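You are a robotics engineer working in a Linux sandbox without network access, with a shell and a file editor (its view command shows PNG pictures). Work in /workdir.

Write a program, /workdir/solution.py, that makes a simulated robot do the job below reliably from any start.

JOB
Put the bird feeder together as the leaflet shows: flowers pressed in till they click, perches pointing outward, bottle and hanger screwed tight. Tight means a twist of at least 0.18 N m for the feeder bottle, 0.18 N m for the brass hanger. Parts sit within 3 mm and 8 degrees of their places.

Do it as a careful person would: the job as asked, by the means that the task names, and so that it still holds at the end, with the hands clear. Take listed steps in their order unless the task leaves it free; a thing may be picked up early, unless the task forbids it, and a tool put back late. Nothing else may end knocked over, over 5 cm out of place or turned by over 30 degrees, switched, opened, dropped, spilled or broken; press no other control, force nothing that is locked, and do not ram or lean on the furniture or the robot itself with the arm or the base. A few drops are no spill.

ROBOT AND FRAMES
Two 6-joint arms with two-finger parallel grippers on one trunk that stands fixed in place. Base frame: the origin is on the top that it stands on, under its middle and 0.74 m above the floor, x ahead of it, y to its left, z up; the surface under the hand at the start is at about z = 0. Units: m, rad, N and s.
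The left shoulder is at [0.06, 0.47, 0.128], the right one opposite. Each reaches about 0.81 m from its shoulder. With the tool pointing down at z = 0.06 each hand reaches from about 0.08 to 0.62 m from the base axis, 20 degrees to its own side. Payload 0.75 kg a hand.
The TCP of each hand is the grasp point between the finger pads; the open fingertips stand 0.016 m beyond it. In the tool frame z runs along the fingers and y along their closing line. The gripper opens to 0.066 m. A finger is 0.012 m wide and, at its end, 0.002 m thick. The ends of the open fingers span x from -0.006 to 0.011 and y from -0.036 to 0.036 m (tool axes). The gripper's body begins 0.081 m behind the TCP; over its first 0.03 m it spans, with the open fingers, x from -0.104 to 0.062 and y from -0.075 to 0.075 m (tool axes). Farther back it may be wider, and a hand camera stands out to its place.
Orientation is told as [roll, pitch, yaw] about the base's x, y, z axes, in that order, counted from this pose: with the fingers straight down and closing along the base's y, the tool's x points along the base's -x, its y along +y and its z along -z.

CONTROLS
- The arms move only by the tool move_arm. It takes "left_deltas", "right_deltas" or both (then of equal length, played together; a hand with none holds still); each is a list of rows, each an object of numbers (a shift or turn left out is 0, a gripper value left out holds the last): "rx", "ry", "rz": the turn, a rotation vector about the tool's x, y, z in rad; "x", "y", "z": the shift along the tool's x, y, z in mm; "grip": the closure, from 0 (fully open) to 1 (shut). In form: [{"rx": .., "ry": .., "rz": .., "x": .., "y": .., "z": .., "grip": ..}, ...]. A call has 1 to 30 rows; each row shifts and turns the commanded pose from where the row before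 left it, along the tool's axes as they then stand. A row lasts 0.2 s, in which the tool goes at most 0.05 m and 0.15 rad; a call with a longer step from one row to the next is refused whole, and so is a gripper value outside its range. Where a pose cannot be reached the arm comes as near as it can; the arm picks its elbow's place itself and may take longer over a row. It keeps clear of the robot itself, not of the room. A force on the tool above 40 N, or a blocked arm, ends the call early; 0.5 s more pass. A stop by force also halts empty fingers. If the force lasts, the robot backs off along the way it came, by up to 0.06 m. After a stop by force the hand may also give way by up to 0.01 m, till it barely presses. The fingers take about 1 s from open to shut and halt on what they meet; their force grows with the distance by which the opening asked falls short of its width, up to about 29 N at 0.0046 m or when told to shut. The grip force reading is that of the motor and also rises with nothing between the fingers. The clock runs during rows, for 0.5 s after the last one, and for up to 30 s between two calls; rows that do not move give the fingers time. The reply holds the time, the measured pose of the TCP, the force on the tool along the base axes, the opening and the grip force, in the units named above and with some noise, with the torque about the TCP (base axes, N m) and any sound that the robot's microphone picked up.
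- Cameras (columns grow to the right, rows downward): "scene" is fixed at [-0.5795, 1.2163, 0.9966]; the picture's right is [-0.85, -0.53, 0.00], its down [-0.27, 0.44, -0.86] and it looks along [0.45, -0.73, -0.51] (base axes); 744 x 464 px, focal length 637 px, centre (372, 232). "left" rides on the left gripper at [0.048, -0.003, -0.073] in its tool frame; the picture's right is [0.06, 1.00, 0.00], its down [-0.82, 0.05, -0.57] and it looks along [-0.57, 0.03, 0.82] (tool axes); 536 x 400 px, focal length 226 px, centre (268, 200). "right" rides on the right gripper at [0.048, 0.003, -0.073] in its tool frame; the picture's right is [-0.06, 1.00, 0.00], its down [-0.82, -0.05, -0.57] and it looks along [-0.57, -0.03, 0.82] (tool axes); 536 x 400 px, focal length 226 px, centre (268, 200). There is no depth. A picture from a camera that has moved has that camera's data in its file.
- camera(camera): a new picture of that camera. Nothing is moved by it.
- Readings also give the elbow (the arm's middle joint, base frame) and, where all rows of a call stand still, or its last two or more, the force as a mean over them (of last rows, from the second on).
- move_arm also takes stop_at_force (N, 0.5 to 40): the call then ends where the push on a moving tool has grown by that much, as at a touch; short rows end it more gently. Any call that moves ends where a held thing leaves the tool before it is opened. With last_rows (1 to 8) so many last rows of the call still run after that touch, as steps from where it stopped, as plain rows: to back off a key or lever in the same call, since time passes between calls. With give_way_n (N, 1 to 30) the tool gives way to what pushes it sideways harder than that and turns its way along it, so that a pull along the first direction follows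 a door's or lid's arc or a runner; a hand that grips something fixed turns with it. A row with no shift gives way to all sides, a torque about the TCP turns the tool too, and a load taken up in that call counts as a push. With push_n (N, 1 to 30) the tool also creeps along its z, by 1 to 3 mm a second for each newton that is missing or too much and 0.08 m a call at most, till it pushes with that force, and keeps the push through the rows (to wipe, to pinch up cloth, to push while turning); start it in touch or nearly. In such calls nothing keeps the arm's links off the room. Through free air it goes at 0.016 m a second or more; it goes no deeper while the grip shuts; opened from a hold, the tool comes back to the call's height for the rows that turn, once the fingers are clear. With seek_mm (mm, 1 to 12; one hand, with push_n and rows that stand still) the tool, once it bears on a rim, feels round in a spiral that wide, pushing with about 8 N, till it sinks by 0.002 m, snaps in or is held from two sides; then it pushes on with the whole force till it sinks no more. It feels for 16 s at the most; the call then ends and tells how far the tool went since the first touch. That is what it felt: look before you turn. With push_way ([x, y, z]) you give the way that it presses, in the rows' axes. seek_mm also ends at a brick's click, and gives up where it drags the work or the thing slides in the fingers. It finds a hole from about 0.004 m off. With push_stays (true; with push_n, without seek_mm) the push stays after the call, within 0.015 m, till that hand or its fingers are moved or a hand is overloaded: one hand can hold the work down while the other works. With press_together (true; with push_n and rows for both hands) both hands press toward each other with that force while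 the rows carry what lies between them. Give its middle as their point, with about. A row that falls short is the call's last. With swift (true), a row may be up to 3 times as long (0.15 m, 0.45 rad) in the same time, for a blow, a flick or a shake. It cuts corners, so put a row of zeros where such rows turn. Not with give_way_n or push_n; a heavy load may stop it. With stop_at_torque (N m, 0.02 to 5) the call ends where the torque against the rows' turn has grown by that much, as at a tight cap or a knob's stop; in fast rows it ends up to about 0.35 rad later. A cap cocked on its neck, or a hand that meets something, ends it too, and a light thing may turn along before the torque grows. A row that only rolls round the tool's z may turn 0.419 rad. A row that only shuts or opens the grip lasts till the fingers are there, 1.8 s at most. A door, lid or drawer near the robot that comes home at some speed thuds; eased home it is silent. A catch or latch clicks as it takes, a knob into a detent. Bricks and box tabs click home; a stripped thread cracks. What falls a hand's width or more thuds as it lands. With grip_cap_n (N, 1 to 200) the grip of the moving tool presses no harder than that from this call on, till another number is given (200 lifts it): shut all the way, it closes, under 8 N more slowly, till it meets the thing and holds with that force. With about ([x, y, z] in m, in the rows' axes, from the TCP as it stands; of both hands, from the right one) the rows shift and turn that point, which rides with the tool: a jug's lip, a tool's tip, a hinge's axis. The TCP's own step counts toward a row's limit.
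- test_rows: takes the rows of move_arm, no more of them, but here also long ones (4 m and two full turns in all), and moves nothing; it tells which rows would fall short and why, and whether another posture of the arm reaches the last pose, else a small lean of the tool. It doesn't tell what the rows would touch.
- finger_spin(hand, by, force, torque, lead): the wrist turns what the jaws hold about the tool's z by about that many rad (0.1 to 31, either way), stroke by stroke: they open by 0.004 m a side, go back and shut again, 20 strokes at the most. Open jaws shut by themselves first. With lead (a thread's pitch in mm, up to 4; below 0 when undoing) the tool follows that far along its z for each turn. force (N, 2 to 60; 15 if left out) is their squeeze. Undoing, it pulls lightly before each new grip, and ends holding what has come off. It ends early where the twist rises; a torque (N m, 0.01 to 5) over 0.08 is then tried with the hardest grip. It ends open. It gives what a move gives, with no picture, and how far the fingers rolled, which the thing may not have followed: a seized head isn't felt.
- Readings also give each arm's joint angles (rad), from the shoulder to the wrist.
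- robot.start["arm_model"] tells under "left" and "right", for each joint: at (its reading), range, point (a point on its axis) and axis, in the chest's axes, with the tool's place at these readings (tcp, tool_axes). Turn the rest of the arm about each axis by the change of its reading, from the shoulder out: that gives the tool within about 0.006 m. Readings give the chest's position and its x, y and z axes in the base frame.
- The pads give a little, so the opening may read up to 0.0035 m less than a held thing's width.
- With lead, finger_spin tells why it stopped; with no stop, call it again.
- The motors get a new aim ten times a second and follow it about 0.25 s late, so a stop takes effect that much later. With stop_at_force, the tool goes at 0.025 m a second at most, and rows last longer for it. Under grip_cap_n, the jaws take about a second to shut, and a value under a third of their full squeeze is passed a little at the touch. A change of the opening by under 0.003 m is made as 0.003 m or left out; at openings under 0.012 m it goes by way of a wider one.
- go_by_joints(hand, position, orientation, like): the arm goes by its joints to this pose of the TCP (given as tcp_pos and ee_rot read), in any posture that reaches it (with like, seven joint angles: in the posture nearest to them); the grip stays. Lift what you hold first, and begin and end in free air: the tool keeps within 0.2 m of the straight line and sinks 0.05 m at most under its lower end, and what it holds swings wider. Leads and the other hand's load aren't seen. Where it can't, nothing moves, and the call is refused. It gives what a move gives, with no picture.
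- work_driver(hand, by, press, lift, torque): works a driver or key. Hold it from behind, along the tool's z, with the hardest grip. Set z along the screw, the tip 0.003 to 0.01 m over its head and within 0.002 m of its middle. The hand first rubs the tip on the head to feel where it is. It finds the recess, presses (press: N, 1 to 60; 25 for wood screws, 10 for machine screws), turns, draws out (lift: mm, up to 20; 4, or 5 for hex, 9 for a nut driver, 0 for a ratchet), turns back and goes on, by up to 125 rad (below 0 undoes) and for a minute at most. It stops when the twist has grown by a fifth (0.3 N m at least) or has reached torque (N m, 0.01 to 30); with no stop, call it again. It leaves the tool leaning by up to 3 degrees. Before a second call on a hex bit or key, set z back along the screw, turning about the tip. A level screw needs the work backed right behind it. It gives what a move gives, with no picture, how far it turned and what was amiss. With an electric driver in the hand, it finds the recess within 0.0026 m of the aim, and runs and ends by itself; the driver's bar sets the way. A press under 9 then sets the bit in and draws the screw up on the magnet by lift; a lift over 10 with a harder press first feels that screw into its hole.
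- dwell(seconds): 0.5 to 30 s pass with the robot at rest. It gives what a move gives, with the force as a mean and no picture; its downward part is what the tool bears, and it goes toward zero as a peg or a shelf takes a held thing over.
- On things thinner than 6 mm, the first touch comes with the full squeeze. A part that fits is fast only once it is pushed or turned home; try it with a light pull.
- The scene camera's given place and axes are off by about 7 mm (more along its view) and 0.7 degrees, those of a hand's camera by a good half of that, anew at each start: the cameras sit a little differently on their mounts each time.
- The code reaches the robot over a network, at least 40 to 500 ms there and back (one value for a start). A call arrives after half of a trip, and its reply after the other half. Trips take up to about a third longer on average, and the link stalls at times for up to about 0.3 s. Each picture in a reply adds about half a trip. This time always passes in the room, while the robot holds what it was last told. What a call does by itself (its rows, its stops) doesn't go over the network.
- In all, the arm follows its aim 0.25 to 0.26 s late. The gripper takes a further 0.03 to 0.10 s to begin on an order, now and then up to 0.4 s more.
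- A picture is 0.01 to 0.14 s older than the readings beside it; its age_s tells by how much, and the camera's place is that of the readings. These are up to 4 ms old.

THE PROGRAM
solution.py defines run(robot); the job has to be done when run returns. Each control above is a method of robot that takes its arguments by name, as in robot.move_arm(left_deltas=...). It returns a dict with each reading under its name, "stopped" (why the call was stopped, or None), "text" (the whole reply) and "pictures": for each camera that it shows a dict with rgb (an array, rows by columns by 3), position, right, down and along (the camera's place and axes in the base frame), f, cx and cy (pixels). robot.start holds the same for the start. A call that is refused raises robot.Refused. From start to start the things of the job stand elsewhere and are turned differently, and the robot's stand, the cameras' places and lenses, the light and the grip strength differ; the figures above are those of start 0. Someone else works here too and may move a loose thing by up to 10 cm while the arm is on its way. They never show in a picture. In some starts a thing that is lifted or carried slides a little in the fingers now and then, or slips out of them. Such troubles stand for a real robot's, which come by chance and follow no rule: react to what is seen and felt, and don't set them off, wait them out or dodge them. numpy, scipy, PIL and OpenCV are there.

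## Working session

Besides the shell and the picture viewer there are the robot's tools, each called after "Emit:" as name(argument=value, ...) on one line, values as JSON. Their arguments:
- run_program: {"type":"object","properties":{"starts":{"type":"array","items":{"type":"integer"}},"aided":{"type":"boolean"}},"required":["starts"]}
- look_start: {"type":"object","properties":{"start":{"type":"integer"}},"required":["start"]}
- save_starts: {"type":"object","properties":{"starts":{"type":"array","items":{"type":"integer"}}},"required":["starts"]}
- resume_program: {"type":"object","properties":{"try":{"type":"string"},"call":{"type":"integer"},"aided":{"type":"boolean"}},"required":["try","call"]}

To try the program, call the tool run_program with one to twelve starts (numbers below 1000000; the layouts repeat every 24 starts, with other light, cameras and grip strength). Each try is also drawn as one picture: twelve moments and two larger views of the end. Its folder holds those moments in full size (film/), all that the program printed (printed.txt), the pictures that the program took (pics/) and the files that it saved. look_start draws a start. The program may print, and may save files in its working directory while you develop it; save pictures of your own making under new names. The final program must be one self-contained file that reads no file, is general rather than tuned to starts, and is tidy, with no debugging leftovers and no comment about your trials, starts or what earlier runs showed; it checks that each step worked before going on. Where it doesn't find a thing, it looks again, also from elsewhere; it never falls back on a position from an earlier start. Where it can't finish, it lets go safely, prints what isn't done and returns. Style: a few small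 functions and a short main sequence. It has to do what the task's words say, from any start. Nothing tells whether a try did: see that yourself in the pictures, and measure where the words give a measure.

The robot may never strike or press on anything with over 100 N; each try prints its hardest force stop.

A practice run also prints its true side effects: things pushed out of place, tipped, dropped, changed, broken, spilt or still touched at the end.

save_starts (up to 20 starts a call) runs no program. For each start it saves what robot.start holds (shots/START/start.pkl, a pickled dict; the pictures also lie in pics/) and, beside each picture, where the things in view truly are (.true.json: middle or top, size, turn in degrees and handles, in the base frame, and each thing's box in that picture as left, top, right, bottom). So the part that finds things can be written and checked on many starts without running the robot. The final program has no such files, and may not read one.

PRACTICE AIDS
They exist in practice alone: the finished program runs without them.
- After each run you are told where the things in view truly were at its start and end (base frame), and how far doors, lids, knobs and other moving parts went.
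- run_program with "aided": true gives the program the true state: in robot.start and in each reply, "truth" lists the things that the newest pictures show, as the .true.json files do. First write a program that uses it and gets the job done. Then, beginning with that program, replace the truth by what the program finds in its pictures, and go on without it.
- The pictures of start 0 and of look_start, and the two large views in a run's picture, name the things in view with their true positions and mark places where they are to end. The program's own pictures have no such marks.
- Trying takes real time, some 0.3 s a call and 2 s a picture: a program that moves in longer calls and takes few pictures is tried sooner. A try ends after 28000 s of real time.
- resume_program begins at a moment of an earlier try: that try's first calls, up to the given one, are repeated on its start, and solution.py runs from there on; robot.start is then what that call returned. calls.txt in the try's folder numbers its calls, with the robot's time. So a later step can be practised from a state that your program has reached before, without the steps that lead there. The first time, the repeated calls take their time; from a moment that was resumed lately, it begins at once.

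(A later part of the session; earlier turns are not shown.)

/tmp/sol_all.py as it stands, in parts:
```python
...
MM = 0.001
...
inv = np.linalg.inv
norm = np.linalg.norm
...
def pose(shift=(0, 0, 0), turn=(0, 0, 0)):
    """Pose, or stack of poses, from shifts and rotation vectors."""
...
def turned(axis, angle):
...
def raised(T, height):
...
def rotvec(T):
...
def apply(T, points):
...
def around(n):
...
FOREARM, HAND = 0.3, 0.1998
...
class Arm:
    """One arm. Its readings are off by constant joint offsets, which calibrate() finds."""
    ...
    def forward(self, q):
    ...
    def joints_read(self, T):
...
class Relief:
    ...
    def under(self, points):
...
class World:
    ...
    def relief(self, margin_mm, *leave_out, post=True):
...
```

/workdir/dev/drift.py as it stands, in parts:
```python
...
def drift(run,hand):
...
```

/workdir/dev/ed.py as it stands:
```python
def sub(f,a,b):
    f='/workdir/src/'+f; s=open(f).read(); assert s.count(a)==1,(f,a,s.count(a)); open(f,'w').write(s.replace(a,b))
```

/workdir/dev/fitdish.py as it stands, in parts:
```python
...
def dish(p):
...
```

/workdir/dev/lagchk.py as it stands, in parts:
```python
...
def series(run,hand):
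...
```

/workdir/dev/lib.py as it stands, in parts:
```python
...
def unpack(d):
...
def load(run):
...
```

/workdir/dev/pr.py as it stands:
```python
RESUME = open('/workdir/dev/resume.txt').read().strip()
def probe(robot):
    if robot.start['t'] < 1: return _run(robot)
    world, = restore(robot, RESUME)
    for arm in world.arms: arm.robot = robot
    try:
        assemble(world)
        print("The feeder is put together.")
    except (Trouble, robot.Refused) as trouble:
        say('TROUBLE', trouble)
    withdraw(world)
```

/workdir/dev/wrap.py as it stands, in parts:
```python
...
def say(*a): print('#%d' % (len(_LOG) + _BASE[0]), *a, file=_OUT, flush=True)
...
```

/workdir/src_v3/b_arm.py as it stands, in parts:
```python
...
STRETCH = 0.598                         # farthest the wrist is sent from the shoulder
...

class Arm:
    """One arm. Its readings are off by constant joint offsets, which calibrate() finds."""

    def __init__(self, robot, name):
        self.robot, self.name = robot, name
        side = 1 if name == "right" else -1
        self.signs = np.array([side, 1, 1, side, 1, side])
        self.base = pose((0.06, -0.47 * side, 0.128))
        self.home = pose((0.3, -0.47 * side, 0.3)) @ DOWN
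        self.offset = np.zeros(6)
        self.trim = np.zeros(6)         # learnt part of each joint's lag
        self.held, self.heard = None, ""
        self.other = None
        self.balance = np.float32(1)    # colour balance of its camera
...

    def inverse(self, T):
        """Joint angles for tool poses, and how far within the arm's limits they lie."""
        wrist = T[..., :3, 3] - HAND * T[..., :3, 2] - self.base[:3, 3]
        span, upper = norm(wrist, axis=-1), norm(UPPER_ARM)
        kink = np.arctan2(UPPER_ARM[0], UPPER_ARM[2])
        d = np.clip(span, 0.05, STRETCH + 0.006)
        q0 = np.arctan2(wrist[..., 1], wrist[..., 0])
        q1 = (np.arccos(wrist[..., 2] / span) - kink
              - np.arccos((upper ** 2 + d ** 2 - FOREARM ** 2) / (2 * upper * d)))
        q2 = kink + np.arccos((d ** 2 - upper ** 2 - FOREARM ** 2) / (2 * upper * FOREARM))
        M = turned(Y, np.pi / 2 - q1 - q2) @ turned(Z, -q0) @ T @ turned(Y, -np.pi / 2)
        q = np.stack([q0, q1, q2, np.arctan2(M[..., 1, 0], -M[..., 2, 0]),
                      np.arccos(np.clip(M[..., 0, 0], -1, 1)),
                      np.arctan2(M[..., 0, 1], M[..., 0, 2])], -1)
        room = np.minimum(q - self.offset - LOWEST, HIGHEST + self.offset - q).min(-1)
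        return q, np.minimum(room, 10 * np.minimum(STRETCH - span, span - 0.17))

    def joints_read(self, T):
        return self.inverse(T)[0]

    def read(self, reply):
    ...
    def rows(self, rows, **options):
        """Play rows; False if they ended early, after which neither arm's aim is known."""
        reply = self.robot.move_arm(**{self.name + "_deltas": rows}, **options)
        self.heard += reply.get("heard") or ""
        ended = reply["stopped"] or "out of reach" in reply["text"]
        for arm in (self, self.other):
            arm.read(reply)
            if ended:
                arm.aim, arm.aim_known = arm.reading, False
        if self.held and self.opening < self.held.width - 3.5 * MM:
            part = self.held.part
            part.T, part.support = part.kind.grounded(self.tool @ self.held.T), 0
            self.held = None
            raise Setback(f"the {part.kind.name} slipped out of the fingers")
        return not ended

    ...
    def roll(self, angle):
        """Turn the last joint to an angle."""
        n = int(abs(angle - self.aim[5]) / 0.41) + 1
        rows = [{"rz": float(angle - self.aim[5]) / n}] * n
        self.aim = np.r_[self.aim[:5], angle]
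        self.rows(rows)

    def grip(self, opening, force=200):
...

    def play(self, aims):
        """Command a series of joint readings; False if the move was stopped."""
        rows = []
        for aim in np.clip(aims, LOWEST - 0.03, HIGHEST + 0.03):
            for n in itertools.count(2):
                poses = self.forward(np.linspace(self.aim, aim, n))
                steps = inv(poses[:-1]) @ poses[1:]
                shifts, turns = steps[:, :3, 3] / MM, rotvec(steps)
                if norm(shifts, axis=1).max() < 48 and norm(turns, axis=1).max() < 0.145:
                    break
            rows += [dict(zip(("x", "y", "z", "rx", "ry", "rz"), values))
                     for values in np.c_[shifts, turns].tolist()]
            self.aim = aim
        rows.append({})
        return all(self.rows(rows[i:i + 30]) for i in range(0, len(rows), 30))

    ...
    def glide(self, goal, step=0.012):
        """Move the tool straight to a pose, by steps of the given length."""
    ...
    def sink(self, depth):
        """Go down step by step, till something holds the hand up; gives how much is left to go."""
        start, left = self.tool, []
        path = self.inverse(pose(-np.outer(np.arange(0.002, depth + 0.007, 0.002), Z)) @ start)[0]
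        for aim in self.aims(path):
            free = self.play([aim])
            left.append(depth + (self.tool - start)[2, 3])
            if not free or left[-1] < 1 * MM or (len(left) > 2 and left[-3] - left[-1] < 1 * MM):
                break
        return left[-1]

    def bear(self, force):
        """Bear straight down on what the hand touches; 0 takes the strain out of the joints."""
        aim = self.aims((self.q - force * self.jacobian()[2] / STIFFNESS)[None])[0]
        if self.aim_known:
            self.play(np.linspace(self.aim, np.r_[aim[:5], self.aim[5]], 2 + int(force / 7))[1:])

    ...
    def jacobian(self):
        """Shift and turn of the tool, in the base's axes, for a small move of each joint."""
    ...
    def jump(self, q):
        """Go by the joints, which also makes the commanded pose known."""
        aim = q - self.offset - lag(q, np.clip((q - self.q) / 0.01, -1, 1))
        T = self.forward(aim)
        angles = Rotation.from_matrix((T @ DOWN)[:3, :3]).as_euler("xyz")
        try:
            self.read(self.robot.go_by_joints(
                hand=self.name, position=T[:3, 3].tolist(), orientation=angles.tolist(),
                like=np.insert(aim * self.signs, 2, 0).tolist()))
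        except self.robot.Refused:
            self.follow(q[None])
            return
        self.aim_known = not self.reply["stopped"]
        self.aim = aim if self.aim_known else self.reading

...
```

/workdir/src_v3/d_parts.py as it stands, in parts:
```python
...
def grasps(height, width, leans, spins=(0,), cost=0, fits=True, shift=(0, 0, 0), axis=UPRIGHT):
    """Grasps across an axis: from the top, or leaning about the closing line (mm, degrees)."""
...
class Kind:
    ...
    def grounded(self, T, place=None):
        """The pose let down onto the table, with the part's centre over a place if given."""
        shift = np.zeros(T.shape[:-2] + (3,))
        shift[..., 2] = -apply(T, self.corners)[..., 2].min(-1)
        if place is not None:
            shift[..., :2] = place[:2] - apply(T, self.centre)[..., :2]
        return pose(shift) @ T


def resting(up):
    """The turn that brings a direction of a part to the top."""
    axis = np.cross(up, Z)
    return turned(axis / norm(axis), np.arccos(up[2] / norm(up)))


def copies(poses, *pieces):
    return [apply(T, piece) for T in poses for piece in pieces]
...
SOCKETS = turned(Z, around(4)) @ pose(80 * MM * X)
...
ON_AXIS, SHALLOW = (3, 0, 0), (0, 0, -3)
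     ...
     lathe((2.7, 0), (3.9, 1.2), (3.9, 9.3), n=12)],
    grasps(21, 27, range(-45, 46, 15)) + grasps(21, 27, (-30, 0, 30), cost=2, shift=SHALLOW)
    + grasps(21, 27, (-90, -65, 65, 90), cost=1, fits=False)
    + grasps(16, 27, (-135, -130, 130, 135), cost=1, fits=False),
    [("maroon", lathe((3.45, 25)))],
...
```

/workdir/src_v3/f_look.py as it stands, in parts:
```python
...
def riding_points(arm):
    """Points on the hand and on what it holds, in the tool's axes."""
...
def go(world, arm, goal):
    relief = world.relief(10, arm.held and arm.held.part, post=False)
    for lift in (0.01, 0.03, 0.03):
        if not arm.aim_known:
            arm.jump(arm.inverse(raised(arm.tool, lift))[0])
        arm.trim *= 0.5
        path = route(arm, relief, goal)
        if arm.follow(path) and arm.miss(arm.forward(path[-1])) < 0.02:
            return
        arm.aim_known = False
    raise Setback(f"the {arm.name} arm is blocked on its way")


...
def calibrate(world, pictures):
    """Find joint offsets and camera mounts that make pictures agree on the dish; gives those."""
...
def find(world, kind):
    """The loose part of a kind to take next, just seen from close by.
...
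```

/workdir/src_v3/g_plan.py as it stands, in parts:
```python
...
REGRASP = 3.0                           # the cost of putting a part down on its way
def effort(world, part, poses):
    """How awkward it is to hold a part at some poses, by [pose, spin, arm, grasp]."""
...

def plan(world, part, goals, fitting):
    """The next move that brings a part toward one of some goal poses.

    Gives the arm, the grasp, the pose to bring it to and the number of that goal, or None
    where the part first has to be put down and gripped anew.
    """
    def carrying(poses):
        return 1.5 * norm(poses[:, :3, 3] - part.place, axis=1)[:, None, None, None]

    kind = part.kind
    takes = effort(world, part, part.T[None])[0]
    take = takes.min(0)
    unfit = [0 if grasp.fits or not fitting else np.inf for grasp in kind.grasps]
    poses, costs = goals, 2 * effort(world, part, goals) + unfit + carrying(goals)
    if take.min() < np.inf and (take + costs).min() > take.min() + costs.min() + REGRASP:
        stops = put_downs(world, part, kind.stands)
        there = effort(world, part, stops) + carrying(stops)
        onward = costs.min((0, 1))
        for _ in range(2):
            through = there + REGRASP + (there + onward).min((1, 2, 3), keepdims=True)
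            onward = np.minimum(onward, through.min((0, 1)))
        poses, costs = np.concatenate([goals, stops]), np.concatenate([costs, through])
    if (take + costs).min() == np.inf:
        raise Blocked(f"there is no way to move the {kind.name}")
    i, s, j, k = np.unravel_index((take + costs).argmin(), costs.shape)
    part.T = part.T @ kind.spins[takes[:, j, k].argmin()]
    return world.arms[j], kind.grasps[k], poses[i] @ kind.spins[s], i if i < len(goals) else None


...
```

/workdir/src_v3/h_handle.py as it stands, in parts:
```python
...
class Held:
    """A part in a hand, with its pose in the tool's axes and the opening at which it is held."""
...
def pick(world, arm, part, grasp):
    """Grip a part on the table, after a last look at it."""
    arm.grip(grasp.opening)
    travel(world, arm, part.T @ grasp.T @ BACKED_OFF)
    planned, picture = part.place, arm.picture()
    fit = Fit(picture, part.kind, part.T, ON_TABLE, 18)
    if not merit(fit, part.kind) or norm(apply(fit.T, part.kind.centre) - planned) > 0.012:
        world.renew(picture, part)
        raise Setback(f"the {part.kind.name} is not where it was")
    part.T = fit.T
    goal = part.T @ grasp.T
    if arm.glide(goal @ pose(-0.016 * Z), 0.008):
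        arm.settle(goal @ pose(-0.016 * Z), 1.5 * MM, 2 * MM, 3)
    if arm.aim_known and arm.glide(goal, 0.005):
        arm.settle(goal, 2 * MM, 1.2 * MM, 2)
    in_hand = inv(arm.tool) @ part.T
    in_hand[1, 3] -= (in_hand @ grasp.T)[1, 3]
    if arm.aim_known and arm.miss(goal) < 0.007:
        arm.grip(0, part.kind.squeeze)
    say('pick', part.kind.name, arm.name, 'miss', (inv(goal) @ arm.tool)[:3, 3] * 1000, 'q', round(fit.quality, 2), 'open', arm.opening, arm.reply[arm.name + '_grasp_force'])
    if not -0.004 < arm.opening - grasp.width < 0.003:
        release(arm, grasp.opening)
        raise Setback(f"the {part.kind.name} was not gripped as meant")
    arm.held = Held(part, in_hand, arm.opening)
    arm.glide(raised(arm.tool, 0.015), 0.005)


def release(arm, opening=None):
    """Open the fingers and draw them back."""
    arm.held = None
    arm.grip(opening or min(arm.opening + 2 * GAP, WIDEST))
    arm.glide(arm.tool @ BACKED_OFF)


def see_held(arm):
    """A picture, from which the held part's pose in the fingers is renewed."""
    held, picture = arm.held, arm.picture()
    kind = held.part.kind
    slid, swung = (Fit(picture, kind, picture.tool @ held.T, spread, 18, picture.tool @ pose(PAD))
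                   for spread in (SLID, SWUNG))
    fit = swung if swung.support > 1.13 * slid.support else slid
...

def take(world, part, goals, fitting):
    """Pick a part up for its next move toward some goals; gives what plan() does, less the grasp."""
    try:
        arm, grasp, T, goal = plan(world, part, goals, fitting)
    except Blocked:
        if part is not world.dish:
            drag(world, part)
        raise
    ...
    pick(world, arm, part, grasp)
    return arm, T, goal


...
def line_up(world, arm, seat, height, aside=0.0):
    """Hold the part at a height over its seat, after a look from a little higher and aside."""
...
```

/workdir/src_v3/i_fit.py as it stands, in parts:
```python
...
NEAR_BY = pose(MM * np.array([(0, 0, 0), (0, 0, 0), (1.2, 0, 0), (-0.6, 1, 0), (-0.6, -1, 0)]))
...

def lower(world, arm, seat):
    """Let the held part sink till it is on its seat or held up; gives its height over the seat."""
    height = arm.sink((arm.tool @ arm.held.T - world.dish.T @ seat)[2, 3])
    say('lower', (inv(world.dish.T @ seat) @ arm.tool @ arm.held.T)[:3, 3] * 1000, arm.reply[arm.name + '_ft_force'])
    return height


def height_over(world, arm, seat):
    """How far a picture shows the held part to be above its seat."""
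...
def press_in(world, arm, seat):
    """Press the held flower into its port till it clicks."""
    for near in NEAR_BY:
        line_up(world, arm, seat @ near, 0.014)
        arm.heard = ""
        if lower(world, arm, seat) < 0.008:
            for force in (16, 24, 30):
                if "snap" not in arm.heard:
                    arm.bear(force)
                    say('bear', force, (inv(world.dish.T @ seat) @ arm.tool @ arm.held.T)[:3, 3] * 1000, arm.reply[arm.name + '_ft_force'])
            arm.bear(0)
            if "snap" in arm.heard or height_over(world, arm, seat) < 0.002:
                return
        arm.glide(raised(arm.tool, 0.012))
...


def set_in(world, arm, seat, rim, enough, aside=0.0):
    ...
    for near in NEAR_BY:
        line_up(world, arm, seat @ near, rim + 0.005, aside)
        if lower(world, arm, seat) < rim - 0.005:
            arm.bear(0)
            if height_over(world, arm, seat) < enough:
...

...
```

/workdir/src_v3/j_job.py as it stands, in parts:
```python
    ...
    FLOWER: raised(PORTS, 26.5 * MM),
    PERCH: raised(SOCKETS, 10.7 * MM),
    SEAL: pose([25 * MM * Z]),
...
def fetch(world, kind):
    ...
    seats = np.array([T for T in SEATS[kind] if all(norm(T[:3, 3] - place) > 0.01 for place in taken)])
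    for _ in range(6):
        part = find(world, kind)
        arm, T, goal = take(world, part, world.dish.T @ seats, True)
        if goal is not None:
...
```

View /workdir/start0/pics/000_scene.png

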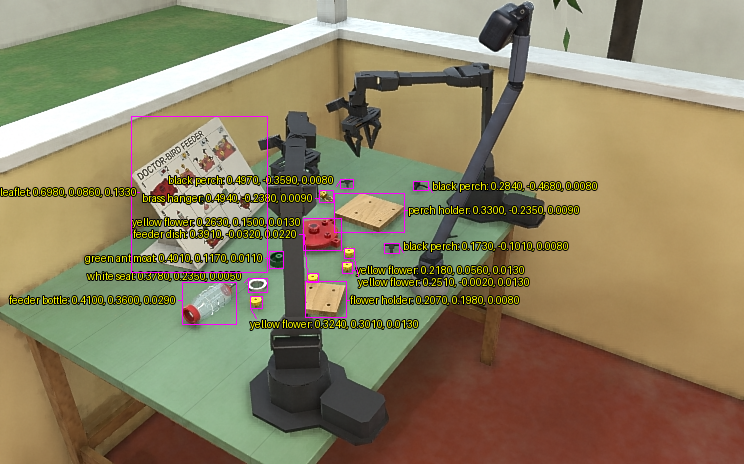

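```bash
cd /workdir/dev; cat lagchk.py | head -40; cat t7.py | head -30; python - <<'E'
from lagchk import *
s=series('023_start38','left')
for n,rows,aim,q,F,t,p in s:
    if 610<=n<=626: print(n,rows,'aim',aim.round(3),'q',q.round(3),F,t,(p*1000).round(0))
E
sed -n 612,626p ../runs/023_start38/calls.txt | cut -c1-200
```

```text
# lagchk.py run hand from to : aim (integrated rows) against reading, in joints
from lib import *; from sol import *
def series(run,hand):
    run=os.path.basename(glob.glob(f'/workdir/runs/{run}*')[0])
    st,L=pickle.load(open(f'/workdir/runs/{run}/rec.pkl','rb')); unpack(st)
    R=types.SimpleNamespace(start=st); a=Arm(R,hand); T=None; out=[]
    for i,(n,k,d) in enumerate(L):
        if isinstance(d,str) or n=='camera': continue
        a.read(d)
        if n=='go_by_joints' and k['hand']==hand: T=pose(k['position'],Rotation.from_euler('xyz',k['orientation']).as_rotvec())@DOWN
        elif hand+'_deltas' in k and T is not None:
            for r in k[hand+'_deltas']: T=T@pose(np.array([r.get(x,0) for x in 'xyz'])/1000,[r.get('r'+x,0) for x in 'xyz'])
        else: continue
        if d['stopped']: T=a.forward(a.reading)
        out.append((i+1,len(k.get(hand+'_deltas',[])),a.joints_read(T),a.reading.copy(),np.array(d[hand+'_ft_force']),d['t'],a.forward(a.reading)[:3,3]))
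    return out
if __name__=='__main__':
    for n,rows,aim,q,F,t,p in series(sys.argv[1],sys.argv[2]):
        if int(sys.argv[3])<=n<=int(sys.argv[4]): print(n,rows,'q',q.round(2),'q-aim-sag',((q-aim-lag(q,0*q))*1000).round(0),'F',F,(p*1000).round(1))
from t1 import *
from scipy.spatial import cKDTree
def state(run,ckn,n):
    _,(w,*_)=ck(f'{run}/ck_{ckn}.pkl'); st,L=load(run); base=pickle.load(open(f'/workdir/runs/{run}/fits.pkl','rb'))[0]
    for i in range(n-base,0,-1):
        if L[i-1][0]!='camera' and not isinstance(L[i-1][2],str):
            for a in w.arms: a.read(L[i-1][2])
            break
    p=None
    if L[n-1-base][0]=='camera': a=w.arms[L[n-1-base][1]['camera']=='right']; p=Picture(a,L[n-1-base][2]['pictures'][a.name])
    return w,p
def wire(im,p,pieces,T,s,col=(0,255,255)):
    for piece in pieces:
        px,d=p.project(piece,T)
        if d.min()>.01: cv2.polylines(im,[cv2.convexHull(((px+.5)*s).astype(np.int32))],True,col,1)
if __name__=='__main__':
    ims=[]
    for run,c,n in (('016_start2','moat',191),('016_start2','bottle',173),('016_start6','bottle',149),('016_start6','bottle',145)):
        w,p=state(run,c,n); o=p.arm.other; s=1.6
        im=cv2.resize((255*(p.rgb/255.)**.55).astype(np.uint8),None,fx=s,fy=s,interpolation=cv2.INTER_CUBIC)
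        wire(im,p,WRIST+finger(1,o.opening)+finger(-1,o.opening),o.tool,s); ims.append(im)
    grid(ims,2,'/workdir/v.png')
    for run,ns in (('016_start2',(106,107,142,149,153)),('016_start6',(105,106,138))):
        for n in ns:
            w,p=state(run,'bottle',n); l,r=w.arms; T=r.tool; c=w.dish.T[:3,3]
            pts=apply(T,np.array([(-.002,0,.0164),(.065,0,-.061),(.078,0,-.08),(.063,0,-.072)]))
            print(run,n,'lean',180-tilt(T)/DEG,'r',norm((pts-c)[:,:2],axis=1)*1000,'z',pts[:,2]*1000,'gap',cKDTree(apply(T,hand_points(66))).query(apply(l.tool,hand_points(round(l.opening*1000))))[0].min()*1000)
610 3 aim [-1.048  0.442  1.264  0.008  1.449  0.38 ] q [-1.043  0.43   1.253  0.006  1.453  0.33 ] [ 1.9 -5.3 14.8] 1197.0 [302.  57. 142.]
611 2 aim [-1.045  0.407  1.251  0.005  1.448  0.38 ] q [-1.042  0.43   1.254  0.006  1.453  0.353] [-0.4 -2.6 -0.4] 1198.3 [302.  57. 142.]
612 2 aim [-1.045  0.407  1.251  0.005  1.448  0.38 ] q [-1.04   0.43   1.255  0.007  1.449  0.364] [ 4.9 -9.8  3.2] 1199.9 [303.  58. 142.]
613 7 aim [-1.042  0.399  1.132  0.006  1.573  0.369] q [-1.038  0.429  1.133  0.009  1.578  0.36 ] [ 3.3 -6.6  0.9] 1202.1 [305.  58. 179.]
614 20 aim [-1.338  0.699  0.805  0.472  1.853  1.092] q [-1.33   0.744  0.783  0.471  1.868  1.091] [  2.9 -13.    2. ] 1207.7 [262.   9. 149.]
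616 30 aim [-0.709  0.5    0.876 -0.252  1.722 -1.538] q [-0.719  0.773  0.352 -0.259  2.065 -1.598] [ 8.4 -9.1  6.4] 1218.5 [414. 100. 236.]
617 6 aim [-0.709  0.507  1.09  -0.252  1.524 -1.487] q [-0.719  0.772  0.352 -0.259  2.065 -1.598] [ 6.7 -7.6  4.3] 1220.4 [414. 100. 237.]
618 0 aim [-0.719  0.681  0.352 -0.267  2.104 -1.613] q [-0.718  0.728  0.352 -0.27   2.108 -1.614] [ -6.3   6.6 -12.6] 1222.3 [404. 109. 259.]
619 10 aim [-0.709  0.508  1.09  -0.252  1.525 -1.488] q [-0.718  0.778  0.352 -0.264  2.056 -1.602] [ 13.4 -12.   14.6] 1225.2 [416.  98. 234.]
620 0 aim [-0.718  0.686  0.352 -0.272  2.095 -1.616] q [-0.717  0.732  0.352 -0.276  2.099 -1.62 ] [ -7.9   8.2 -14.6] 1227.0 [405. 107. 258.]
621 10 aim [-0.708  0.508  1.089 -0.251  1.525 -1.488] q [-0.714  0.768  0.362 -0.276  2.051 -1.605] [ 12.9 -12.7  14.4] 1229.9 [415.  98. 237.]
622 0 aim [-0.714  0.713  0.352 -0.279  2.066 -1.611] q [-0.714  0.761  0.352 -0.279  2.07  -1.614] [-12.1  11.9 -17.1] 1233.1 [412. 101. 243.]
623 30 aim [-1.281  0.264  1.203  0.4    1.552  1.186] q [-0.715  0.75   0.352 -0.277  2.069 -1.585] [ 7.8 -7.8  4.6] 1234.3 [411. 101. 249.]
624 0 aim [-0.715  0.66   0.352 -0.285  2.107 -1.6  ] q [-0.716  0.711  0.352 -0.282  2.112 -1.595] [ 2.9 -2.5 -6. ] 1235.6 [401. 110. 268.]
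625 30 aim [-1.267  0.269  1.232  0.386  1.526  1.093] q [-1.237  0.759  0.352  0.391  2.134  1.262] [0.9 1.4 3.1] 1242.5 [282.  26. 250.]
626 16 aim [-1.386  0.232  1.575  0.554  1.238  1.587] q [-1.384  0.253  1.577  0.551  1.238  1.588] [ 1.3 -9.1  2.5] 1246.5 [240.  52. 154.]
612 1199.9 s move_arm
613 1202.1 s move_arm
614 1207.7 s move_arm
615 1208.1 s camera
616 1218.5 s move_arm
617 1220.4 s move_arm
618 1222.3 s go_by_joints
619 1225.2 s move_arm
620 1227.0 s go_by_joints
621 1229.9 s move_arm
622 1233.1 s go_by_joints
623 1234.3 s move_arm
624 1235.6 s go_by_joints
625 1242.5 s move_arm
626 1246.5 s move_arm
```

```bash
cd /workdir/dev; python - <<'E'
from lagchk import *
run='023_start38'
st,L=pickle.load(open(f'/workdir/runs/{run}/rec.pkl','rb')); unpack(st)
a=Arm(types.SimpleNamespace(start=st),'left')
s={r[0]:r for r in series(run,'left')}
for n in range(614,627):
    nm,k,d=L[n-1]
    if nm=='camera': continue
    print(n,nm,d['left_joint angles'],d['left_elbow'],d['left_tcp_pos'],d['stopped'], (a.forward(s[n][2])[:3,3]*1000).round())
T=a.forward(s[614][2])
for r in L[615][1]['left_deltas']:
    T=T@pose(np.array([r.get(x,0) for x in 'xyz'])/1000,[r.get('r'+x,0) for x in 'xyz'])
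    q=a.joints_read(T); print(q.round(3),(T[:3,3]*1000).round(), round(norm(T[:3, 3] - HAND * T[:3, 2] - a.base[:3, 3]),4))
print(L[615][2]['text'])
print(st['arm_model']['left'])
E
```

```text
614 move_arm [1.33, 0.744, 0.0, 0.785, -0.471, 1.866, -1.091] [0.1189, 0.2301, 0.3091] [0.2622, 0.0092, 0.1488] None [259.  10. 165.]
616 move_arm [0.719, 0.923, 0.0, 0.047, 0.286, 2.213, 1.646] [0.267, 0.2889, 0.2609] [0.4146, 0.0997, 0.2364] None [406. 109. 227.]
617 move_arm [0.717, 0.923, 0.0, 0.045, 0.286, 2.213, 1.646] [0.267, 0.2889, 0.2609] [0.4147, 0.0997, 0.2369] None [409. 106. 160.]
618 go_by_joints [0.717, 0.84, 0.0, 0.127, 0.291, 2.217, 1.651] [0.2578, 0.297, 0.284] [0.405, 0.1081, 0.2603] None [399. 113. 283.]
619 move_arm [0.717, 0.935, 0.0, 0.033, 0.293, 2.211, 1.653] [0.269, 0.288, 0.258] [0.416, 0.098, 0.2339] None [409. 106. 160.]
620 go_by_joints [0.717, 0.853, 0.0, 0.106, 0.302, 2.218, 1.663] [0.2599, 0.296, 0.28] [0.4056, 0.1062, 0.2582] None [401. 111. 280.]
621 move_arm [0.714, 0.932, 0.0, 0.033, 0.305, 2.211, 1.662] [0.2691, 0.2889, 0.2591] [0.415, 0.0982, 0.2369] None [409. 106. 160.]
622 go_by_joints [0.714, 0.902, 0.0, 0.068, 0.305, 2.208, 1.663] [0.266, 0.2921, 0.267] [0.4125, 0.1006, 0.2436] None [408. 104. 267.]
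623 move_arm [0.716, 0.892, 0.0, 0.066, 0.304, 2.208, 1.632] [0.2639, 0.292, 0.27] [0.4115, 0.101, 0.2491] None [265.  54. 251.]
624 go_by_joints [0.716, 0.813, 0.0, 0.147, 0.302, 2.211, 1.63] [0.255, 0.2999, 0.2908] [0.4019, 0.1096, 0.2691] None [395. 115. 294.]
625 move_arm [1.237, 0.84, 0.0, 0.188, -0.412, 2.211, -1.302] [0.1459, 0.221, 0.284] [0.2824, 0.0243, 0.2515] None [269.  55. 238.]
626 move_arm [1.384, 0.253, 0.0, 1.576, -0.552, 1.239, -1.59] [0.085, 0.34, 0.404] [0.2397, 0.0516, 0.1545] None [240.  51. 165.]
[-1.331  0.75   0.687  0.486  1.936  1.131] [263.   8. 174.] 0.5877
[-1.331  0.772  0.579  0.503  2.012  1.174] [263.   9. 194.] 0.5948
[-1.331  0.824  0.415  0.532  2.11   1.236] [262.  10. 213.] 0.6022
[-1.331  0.825  0.352  0.552  2.122  1.272] [265.   8. 229.] 0.6044
[-1.316  0.807  0.352  0.534  2.119  1.214] [269.  12. 236.] 0.6041
[-1.301  0.781  0.366  0.514  2.111  1.152] [273.  16. 244.] 0.6037
[-1.275  0.77   0.384  0.48   2.098  1.032] [281.  19. 243.] 0.6032
[-1.249  0.758  0.401  0.446  2.084  0.913] [288.  22. 242.] 0.6027
[-1.223  0.747  0.419  0.412  2.07   0.793] [296.  25. 240.] 0.6021
[-1.197  0.735  0.437  0.378  2.057  0.674] [303.  29. 239.] 0.6015
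[-1.171  0.724  0.455  0.343  2.043  0.554] [310.  32. 238.] 0.6008
[-1.144  0.712  0.473  0.309  2.03   0.435] [317.  36. 238.] 0.6001
[-1.118  0.701  0.491  0.275  2.016  0.315] [324.  40. 237.] 0.5993
[-1.092  0.69   0.509  0.241  2.002  0.196] [330.  44. 236.] 0.5985
[-1.066  0.678  0.526  0.207  1.989  0.076] [336.  48. 236.] 0.5976
[-1.04   0.667  0.544  0.173  1.975 -0.043] [342.  52. 236.] 0.5967
[-1.013  0.655  0.562  0.138  1.962 -0.163] [348.  56. 235.] 0.5957
[-0.987  0.644  0.58   0.104  1.948 -0.282] [353.  61. 235.] 0.5947
[-0.961  0.632  0.598  0.07   1.935 -0.402] [359.  65. 236.] 0.5937
[-0.935  0.621  0.616  0.036  1.921 -0.521] [364.  69. 236.] 0.5926
[-0.909  0.609  0.634  0.002  1.907 -0.641] [369.  74. 237.] 0.5914
[-0.883  0.598  0.651 -0.032  1.894 -0.76 ] [374.  78. 237.] 0.5902
[-0.856  0.587  0.669 -0.067  1.88  -0.88 ] [379.  83. 238.] 0.589
[-0.83   0.575  0.687 -0.101  1.867 -1.   ] [384.  87. 240.] 0.5877
[-0.804  0.564  0.705 -0.135  1.853 -1.119] [389.  92. 241.] 0.5863
[-0.778  0.552  0.723 -0.169  1.839 -1.239] [393.  96. 242.] 0.5849
[-0.752  0.541  0.741 -0.203  1.826 -1.358] [398. 101. 244.] 0.5835
[-0.725  0.529  0.759 -0.238  1.812 -1.478] [402. 106. 246.] 0.582
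[-0.706  0.521  0.772 -0.263  1.802 -1.567] [405. 109. 248.] 0.5809
[-0.709  0.5    0.876 -0.252  1.722 -1.538] [406. 109. 227.] 0.5712
t: 1218.5
left_tcp_pos: [0.4146, 0.0997, 0.2364]
left_ee_rot: [0.042, 0.232, 0.766]
left_ft_force: [8.4, -9.1, 6.4]
left_torque: [0.08, -0.08, 0.04]
left_opening: 0.066
left_grasp_force: 0.1
left_joint angles: [0.719, 0.923, 0.0, 0.047, 0.286, 2.213, 1.646]
left_elbow: [0.267, 0.2889, 0.2609]
right_tcp_pos: [0.3049, -0.4655, 0.3004]
right_ee_rot: [0.044, -0.021, 0.002]
right_ft_force: [0.5, 0.0, 0.0]
right_torque: [0.02, 0.01, 0.01]
right_opening: 0.0658
right_grasp_force: 0.1
right_joint angles: [-0.017, -0.363, 0.0, 1.698, 0.045, 1.787, -0.01]
right_elbow: [0.0091, -0.4691, 0.43]
left joints allow a turn about the tool's z of: [4.538, -1.396]
chest position: [0.0002, -0.0001, 0.1281]
chest axes: [[1.0, 0.0, 0.0], [0.0, 1.0, 0.0], [0.0, 0.0, 1.0]]
{'at': [0.64263, -0.14277, 0.0, 1.47149, -0.00087, 1.82335, 0.63949], 'range': [[-3.05433, 3.05433], [-1.81514, 1.22173], [0.0, 0.0], [0.03491, 3.10669], [-3.05433, 3.05433], [-1.8326, 2.19911], [-3.05433, 3.05433]], 'point': [[0.06, 0.47, -0.048], [0.06, 0.47, 0.0], [0.06, 0.47, 0.0], [0.073, 0.4602, 0.3055], [0.2285, 0.3439, 0.3534], [0.3062, 0.2857, 0.3773], [0.3053, 0.2864, 0.2726]], 'axis': [[0.0, 0.0, -1.0], [0.5993, 0.8005, 0.0], [0.0, 0.0, 0.0], [0.5993, 0.8005, 0.0], [-0.7772, 0.5819, -0.2396], [0.5992, 0.8006, 0.0009], [0.0079, -0.0071, 0.9999]], 'slides': [False, False, False, False, False, False, False], 'tcp': [0.3047, 0.2871, 0.1776], 'tool_axes': [[-1.0, 0.0022, 0.0071], [0.0023, 1.0, 0.0071], [-0.0071, 0.0071, -0.9999]]}
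```

```bash
cd /workdir/dev; python - <<'E'
from ed import sub
# full stretch
sub('b_arm.py','''    def inverse(self, T):
        """Joint angles for tool poses, and how far within the arm's limits they lie."""''','''    def inverse(self, T, stretch=STRETCH):
        """Joint angles for tool poses, and how far within the arm's limits they lie."""''')
sub('b_arm.py','d = np.clip(span, 0.05, STRETCH + 0.006)','d = np.clip(span, 0.05, stretch)')
sub('b_arm.py','return self.inverse(T)[0]\n','return self.inverse(T, 0.6055)[0]\n')
# rounding and re-sync
sub('b_arm.py','''class Arm:
    """One arm. Its readings are off by constant joint offsets, which calibrate() finds."""

''','''class Arm:
    """One arm. Its readings are off by constant joint offsets, which calibrate() finds."""
    residue = np.eye(4)     # what was rounded off the last row
    played = 0              # rows since the last move by the joints

''')
sub('b_arm.py','''        self.heard += reply.get("heard") or ""
''','''        self.heard += reply.get("heard") or ""
        self.played += len(rows)
''')
sub('b_arm.py','''        rows = [{"rz": float(angle - self.aim[5]) / n}] * n
        self.aim = np.r_[self.aim[:5], angle]
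        self.rows(rows)
''','''        step = round(float(angle - self.aim[5]) / n, 3)
        self.aim = np.r_[self.aim[:5], self.aim[5] + n * step]
        self.rows([{"rz": step}] * n)
''')
sub('b_arm.py','''    def play(self, aims):
''','''    def row(self, step):
        """A step as a row of round numbers, so that the aim does not drift."""
        step = self.residue @ step
        shift, turn = step[:3, 3].round(4), rotvec(step).round(3)
        self.residue = inv(pose(shift, turn)) @ step
        return dict(zip(("x", "y", "z", "rx", "ry", "rz"), np.r_[shift / MM, turn].round(3).tolist()))

    def play(self, aims):
''')
sub('b_arm.py','''                shifts, turns = steps[:, :3, 3] / MM, rotvec(steps)
                if norm(shifts, axis=1).max() < 48 and norm(turns, axis=1).max() < 0.145:
                    break
            rows += [dict(zip(("x", "y", "z", "rx", "ry", "rz"), values))
                     for values in np.c_[shifts, turns].tolist()]
''','''                if max(norm(steps[:, :3, 3], axis=1)) < 0.048 and max(norm(rotvec(steps), axis=1)) < 0.145:
                    break
            rows += map(self.row, steps)
''')
sub('b_arm.py','''        self.aim_known = not self.reply["stopped"]
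''','''        self.aim_known, self.played = not self.reply["stopped"], 0
''')
sub('f_look.py','''        if not arm.aim_known:
            arm.jump''','''        if not arm.aim_known or (arm.played > 250 and not arm.held):
            arm.jump''')
# stirring
sub('b_arm.py','''        start, left = self.tool, []
''','''        start, left = self.tool, [depth]
''')
sub('b_arm.py','''    def bear(self, force):
''','''    def stir(self, radius):
        """Strain the wrist once round a circle, so that a peg which rests on a rim slips in."""
        circle = radius * np.c_[np.cos(around(8)), np.sin(around(8))]
        steps = np.zeros((10, 6))
        steps[:9, 3:5] = circle[[*range(8), 0]] @ np.linalg.pinv(self.jacobian()[:2, 3:5], 0.2).T
        self.play(self.aim + steps)

    def bear(self, force):
''')
sub('i_fit.py','''def lower(world, arm, seat):
    """Let the held part sink till it is on its seat or held up; gives its height over the seat."""
    height = arm.sink((arm.tool @ arm.held.T - world.dish.T @ seat)[2, 3])
    say('lower', (inv(world.dish.T @ seat) @ arm.tool @ arm.held.T)[:3, 3] * 1000, arm.reply[arm.name + '_ft_force'])
    return height
''','''def lower(world, arm, seat, inside=np.inf):
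    """Let the held part sink toward its seat; gives the height over it at which it is held up.

    It is stirred where that is more than `inside`.
    """
    for radius in (0, 4 * MM, 6 * MM):
        if radius:
            arm.stir(radius)
        height = arm.sink((arm.tool @ arm.held.T - world.dish.T @ seat)[2, 3])
        say('lower', (inv(world.dish.T @ seat) @ arm.tool @ arm.held.T)[:3, 3] * 1000, arm.reply[arm.name + '_ft_force'], radius)
        if height < inside or not arm.aim_known:
            break
    return height
''')
sub('i_fit.py','''    for near in NEAR_BY:
        line_up(world, arm, seat @ near, 0.014)
        arm.heard = ""
        if lower(world, arm, seat) < 0.008:
''','''    arm.heard = ""
    for near in NEAR_BY:
        line_up(world, arm, seat @ near, 0.014)
        if lower(world, arm, seat, 6 * MM) < 7.5 * MM or "snap" in arm.heard:
''')
sub('i_fit.py','''            if "snap" in arm.heard or height_over(world, arm, seat) < 0.002:
''','''            if "snap" in arm.heard:
''')
sub('i_fit.py','''        if lower(world, arm, seat) < rim - 0.005:
''','''        if lower(world, arm, seat, max(enough, 6 * MM)) < rim - 0.005:
''')
sub('d_parts.py','''    grasps(21, 27, range(-45, 46, 15)) + grasps(21, 27, (-30, 0, 30), cost=2, shift=SHALLOW)
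    + grasps(21, 27, (-90, -65, 65, 90), cost=1, fits=False)
''','''    grasps(21, 27, (-15, 0, 15)) + grasps(21, 27, (-15, 0, 15), cost=2, shift=SHALLOW)
    + grasps(21, 27, (-45, -30, 30, 45), fits=False)
    + grasps(21, 27, (-30, 30), cost=2, fits=False, shift=SHALLOW)
    + grasps(21, 27, (-90, -65, 65, 90), cost=1, fits=False)
''')
sub('j_job.py','PERCH: raised(SOCKETS, 10.7 * MM),','PERCH: SOCKETS @ pose((0.6 * MM, 0, 10.7 * MM)),')
# regrasp
sub('d_parts.py','''        return pose(shift) @ T

''','''        return pose(shift) @ T

    def settled(self, T):
        """The poses into which the part rocks when it is let go at some poses."""
        ups = np.array([(rest @ turn)[2, :3] for rest in self.rests for turn in turned(Z, around(2))])
        up = (T[:, :3, :3] @ ups[(T[:, 2, :3] @ ups.T).argmax(1), :, None])[..., 0]
        centre = pose(apply(T, self.centre))
        return self.grounded(centre @ pose(turn=np.cross(up, Z)) @ inv(centre) @ T)

''')
sub('g_plan.py','def plan(world, part, goals, fitting):','def plan(world, part, goals, fitting, regrasp):')
sub('g_plan.py','''    where the part first has to be put down and gripped anew.
''','''    where the part first has to be put down and gripped anew, at the cost `regrasp`.
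''')
sub('g_plan.py','costs.min() + REGRASP:','costs.min() + regrasp:')
sub('g_plan.py','''        there = effort(world, part, stops) + carrying(stops)
''','''        there, again = (effort(world, part, T) + carrying(T) for T in (stops, kind.settled(stops)))
''')
sub('g_plan.py','through = there + REGRASP + (there + onward)','through = there + regrasp + (again + onward)')
sub('h_handle.py','def take(world, part, goals, fitting):','def take(world, part, goals, fitting, moves=0):')
sub('h_handle.py','plan(world, part, goals, fitting)\n','plan(world, part, goals, fitting, REGRASP * (1 + moves / 2))\n')
sub('j_job.py','''    for _ in range(6):
        part = find(world, kind)
        arm, T, goal = take(world, part, world.dish.T @ seats, True)''','''    for moves in range(6):
        part = find(world, kind)
        arm, T, goal = take(world, part, world.dish.T @ seats, True, moves)''')
# lifting off
sub('h_handle.py','''    arm.held = Held(part, in_hand, arm.opening)
    arm.glide(raised(arm.tool, 0.015), 0.005)
''','''    arm.held = Held(part, in_hand, arm.opening)
    lift_off(world, arm)


def lift_off(world, arm):
    """Lift the held part. If it lies against something, it is first drawn away from that."""
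    shifts = pose(np.vstack([np.zeros(3), 0.012 * turned(Z, around(16))[:, :3, 0]]))
    points = apply(shifts @ arm.tool, riding_points(arm))
    caught = (world.relief(5, arm.held.part).under(points) > np.maximum(points[..., 2], 0) + 0.004).sum(1)
    say('caught', caught[0], caught.min())
    if caught.min() < caught[0] / 4 - 1:
        spread = np.convolve(np.tile(caught[1:], 3), (1, 2, 4, 2, 1), "same")[16:32]
        away = shifts[1 + spread.argmin()]
        arm.glide(away @ arm.tool, 0.003)
        arm.held.origin = away @ arm.held.origin
    arm.glide(raised(arm.tool, 0.015), 0.005)
''')
E
cd ..; ./mk.sh dev/pr.py; cat dev/sol.py dev/t1.py dev/plantest.py
```

```text
from lib import *; from sol import *
import pickle
def ck(path, robot=None):
    u = pickle.Unpickler(open('/workdir/runs/'+path,'rb')); u.persistent_load=lambda p: robot if p[0]=='robot' else getattr(S,p[1]); return u.load()
if __name__=='__main__':
    st,L=load('014_start0'); ims=[]
    for name,n in (('held0',152),('held2',207),('held3',232),('held4',261),('held4',268),('held5',286),('held5',291),('held6',311),('held6',316),('held7',337)):
        _,(w,arm,seat)=ck(f'014_start0/ck_{name}.pkl')
        w.fitted=w.fitted[1:]
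        for i in range(n-1,0,-1):
            if L[i-1][0]!='camera': arm.read(L[i-1][2]); break
        p=Picture(arm,L[n-1][2]['pictures'][arm.name]); held=arm.held; kind=held.part.kind
        fit=Fit(p,kind,p.tool@held.T,IN_FINGERS,18,p.tool@pose(PAD)); held.part.T=fit.T
        f=Fit(p.without([q.body for q in w.loose]),DISH,w.dish.T,STANDING,24,riders=w.fitted)
        if f is None: print(n,None); continue
        m=inv(f.T@seat)@fit.T; d=inv(w.dish.T)@f.T
        print(n,round(f.quality,2),round(f.support),'dish',f.T[:3,3]*1000,rotvec(f.T)/DEG,'over',m[:3,3]*1000,rotvec(m)/DEG)
        ims.append(draw(p,[(DISH,f.T)]+[(k,f.T@T) for k,T in w.fitted],1,hidden=False))
    grid(ims[-6:],3,'/workdir/v.png')
import sys; sys.path.insert(0,'/workdir/dev')
from lib import *; from sol import *
import time
def show(w,p,goals,fit):
    t=time.process_time()
    try:
        a,g,T,i=plan(w,p,goals,fit); tool=p.T@g.T
        print(' ',p.kind.name,(p.place*1000).round()[:2],'t%.0f'%(tilt(p.T)/DEG),a.name,'tilt %.0f -> %.0f'%(180-tilt(tool)/DEG,180-tilt(T@g.T)/DEG),i,(T[:3,3]*1000).round(),'t%.0f'%(tilt(T)/DEG),'cpu %.1f'%(time.process_time()-t)); return T
    except Blocked as e: print(' ',e,(p.place*1000).round(),'t%.0f'%(tilt(p.T)/DEG),effort(w,p,p.T[None]).min(),effort(w,p,goals).min())
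for s in map(int,sys.argv[1:]):
    if not os.path.exists(f'/tmp/loose{s}.pkl'):
        w,P=prepared(s); w.update(P); pickle.dump([(p.kind.name,p.T,p.support) for p in w.loose],open(f'/tmp/loose{s}.pkl','wb'))
    w,P=prepared(s); w.loose=[Part(getattr(S,n.upper()),T,su) for n,T,su in pickle.load(open(f'/tmp/loose{s}.pkl','rb'))]
    w.site,way=choose_site(w); print('==',s,w.dish.place,w.site,[p.kind.name for p in way])
    for p in way: 
        T=show(w,p,put_downs(w,p,[p.T]),False)
        if T is not None: p.T=T
    T=show(w,w.dish,pose(w.site)@turned(Z,around(12)),True); w.dish.T=T
    for k in (FLOWER,PERCH,SEAL,BOTTLE,MOAT,HANGER):
        for p in [p for p in w.loose if p.kind is k]:
            for _ in range(4):
                T=show(w,p,w.dish.T@SEATS[k],True)
                if T is None or norm((T-w.dish.T)[:2,3])<.09: break
                p.T=T if k not in (HANGER,FLOWER) else k.grounded(UPRIGHT,apply(T,k.centre)) if k is FLOWER or tilt(T)<1 else T
            w.loose.remove(p)
        for T in SEATS[k][:k.count]: w.fitted.append((k,T))cat: dev/sol.py: No such file or directory
```

```bash
cd /workdir/dev; python - <<'E'
from ed import sub
sub('h_handle.py','''    caught = (world.relief(5, arm.held.part).under(points) > np.maximum(points[..., 2], 0) + 0.004).sum(1)
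    say('caught', caught[0], caught.min())
    if caught.min() < caught[0] / 4 - 1:
        spread = np.convolve(np.tile(caught[1:], 3), (1, 2, 4, 2, 1), "same")[16:32]
        away = shifts[1 + spread.argmin()]
        arm.glide(away @ arm.tool, 0.003)
        arm.held.origin = away @ arm.held.origin
''','''    close = (world.relief(8, arm.held.part).under(points) > points[..., 2].clip(0) + 0.004).sum(1)
    say('close', close[0], close.min())
    if close[0] > 3 * close.min() + 6:
        arm.glide(raised(shifts[close.argmin()] @ arm.tool, 0.002), 0.003)
        arm.held.origin = shifts[close.argmin()] @ arm.held.origin
''')
E
cd ..; ./mk.sh dev/pr.py; cat dev/lib.py; python -c "
import sys; sys.path.insert(0,'dev')
import sol; print(sol.__file__)"; sed -i 's/plan(w,p,goals,fit)/plan(w,p,goals,fit,REGRASP)/' dev/plantest.py; ls dev; ls /tmp/*.pkl | head -50
```

```text
import glob,pickle,sys,os,cv2,numpy as np,types
cv2.setNumThreads(1)
np.set_printoptions(precision=3,suppress=True,linewidth=220)
sys.path.insert(0,'/workdir/dev')
from view import grid,crop
def source(): return ''.join(open(f).read() for f in sorted(glob.glob('/workdir/src/*.py')))
S=types.ModuleType('sol'); sys.modules['sol']=S; open('/tmp/sol_all.py','w').write(source()); S.say=print; exec(compile(source(),'/tmp/sol_all.py','exec'),S.__dict__)
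def draw(pic,items,s=2,gamma=0.8,hidden=True):
    im=cv2.resize((255*(pic.rgb/255.)**gamma).astype(np.uint8),None,fx=s,fy=s,interpolation=cv2.INTER_CUBIC)
    if hidden:
        cs=cv2.findContours(cv2.resize(pic.hidden,None,fx=s,fy=s,interpolation=cv2.INTER_NEAREST),cv2.RETR_LIST,cv2.CHAIN_APPROX_SIMPLE)[0]; cv2.drawContours(im,cs,-1,(255,0,255),1)
    for kind,T in items:
        for c,P,N in pic.expected_edges(kind,T):
            for u in (pic.project(P,T)[0]+.5)*s-.5:
                if abs(u).max()<1e4: cv2.circle(im,(int(round(u[0])),int(round(u[1]))),1 if s>1 else 0,(0,255,255) if c==kind.colour else (255,255,255),-1)
    return im
def unpack(d):
    if isinstance(d,dict) and d.get('pictures'):
        for p in d['pictures'].values():
            if p['rgb'].ndim<3: p['rgb']=cv2.imdecode(p['rgb'],1)
    return d
def load(run):
    st,L=pickle.load(open(f'/workdir/runs/{run}/rec.pkl','rb')); return unpack(st),[(n,k,unpack(d)) for n,k,d in L]
class End(BaseException): pass
class Replay:
    class Refused(Exception): pass
    def __init__(s,run): s.start,s.L=load(run); s.i=0
    def __getattr__(s,n):
        def g(**k):
            if s.i>=len(s.L) or s.L[s.i][0]!=n: raise End(s.i)
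            d=s.L[s.i][2]; s.i+=1
            if isinstance(d,str): raise s.Refused(d)
            return d
        return g
class Dry:
    """kinematic stand-in that returns the start pictures"""
    class Refused(Exception): pass
    def __init__(s,start):
        s.start=start; s.d=dict(start,stopped=None); s.T={h:S.pose(start[h+'_tcp_pos'],S.Rotation.from_euler('xyz',start[h+'_ee_rot']).as_rotvec())@S.DOWN for h in('left','right')}; s.n=0
    def out(s):
        for h,T in s.T.items(): s.d[h+'_tcp_pos']=T[:3,3].tolist(); s.d[h+'_ee_rot']=S.Rotation.from_matrix((T@S.DOWN)[:3,:3]).as_euler('xyz').tolist()
        return dict(s.d)
    def move_arm(s,**k):
        for h in s.T:
            for r in k.get(h+'_deltas',[]):
                t=np.array([r.get(a,0) for a in 'xyz'])/1000; v=[r.get('r'+a,0) for a in 'xyz']; assert np.linalg.norm(t)<=.05 and np.linalg.norm(v)<=.15,(t,v)
                s.T[h]=s.T[h]@S.pose(t,v); s.n+=1
        return s.out()
    def go_by_joints(s,hand,position,orientation,like): s.T[hand]=S.pose(position,S.Rotation.from_euler('xyz',orientation).as_rotvec())@S.DOWN; return s.out()
    def camera(s,camera): return s.start
import json
def truth(s):
    th=[]
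    for c in ['scene','left','right']:
        for t in json.load(open(f'/workdir/shots/{s%24}/pics/000_{c}.true.json'))['things']:
            if not any(t['name']==u['name'] and t['centre']==u['centre'] for u in th): th.append(t)
    return th
def pictures_of(run,n=None):
    r=Replay(run); w=S.World(r); P=[]
    for name,k,d in r.L:
        if isinstance(d,str): continue
        if name=='camera':
            a=w.arms[k['camera']=='right']; P.append(S.Picture(a,d['pictures'][a.name]))
            if len(P)==n: break
        else:
            for a in w.arms: a.read(d)
    return w,P
def prepared(s):
    w,P=pictures_of(f'008_start{s}',24); c,T,w.leaflet,w.holders=pickle.load(open(f'/tmp/cal{s}.pkl','rb')); w.dish=S.Part(S.DISH,T)
    for a,(o,m) in zip(w.arms,c): a.offset,a.mount=o,m
    for p in P: p.place()
    return w,P
cal.pkl
cap.py
cu.py
drift.py
drift2.py
drift3.py
ed.py
evs.py
fing.py
fing2.py
fitdish.py
fitparts.py
fr.py
kin.py
kin2.pkl
kin2.py
kin3.py
lagchk.py
lib.py
p1.py
p2.py
p3.py
p4.py
p5.py
p6.py
p7.py
p8.py
pk.py
plantest.py
pr.py
prep.py
probe_base.py
refit.py
rel.py
resume.txt
selfcol.py
show.py
sinks.py
stiff.py
t1.py
t10.py
t11.py
t12.py
t2.py
t3.py
t4.py
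t5.py
t6.py
t7.py
t8.py
t9.py
tr.py
view.py
vis0.py
wrap.py
/tmp/cal0.pkl
/tmp/cal11.pkl
/tmp/cal12.pkl
/tmp/cal13.pkl
/tmp/cal15.pkl
/tmp/cal20.pkl
/tmp/cal3.pkl
/tmp/cal4.pkl
/tmp/cal5.pkl
/tmp/cal9.pkl
/tmp/loose0.pkl
/tmp/loose11.pkl
/tmp/loose12.pkl
/tmp/loose13.pkl
/tmp/loose15.pkl
/tmp/loose20.pkl
/tmp/loose3.pkl
/tmp/loose4.pkl
/tmp/loose5.pkl
/tmp/loose9.pklTraceback (most recent call last):
  File "<string>", line 3, in <module>
    import sol; print(sol.__file__)
    ^^^^^^^^^^
ModuleNotFoundError: No module named 'sol'
```

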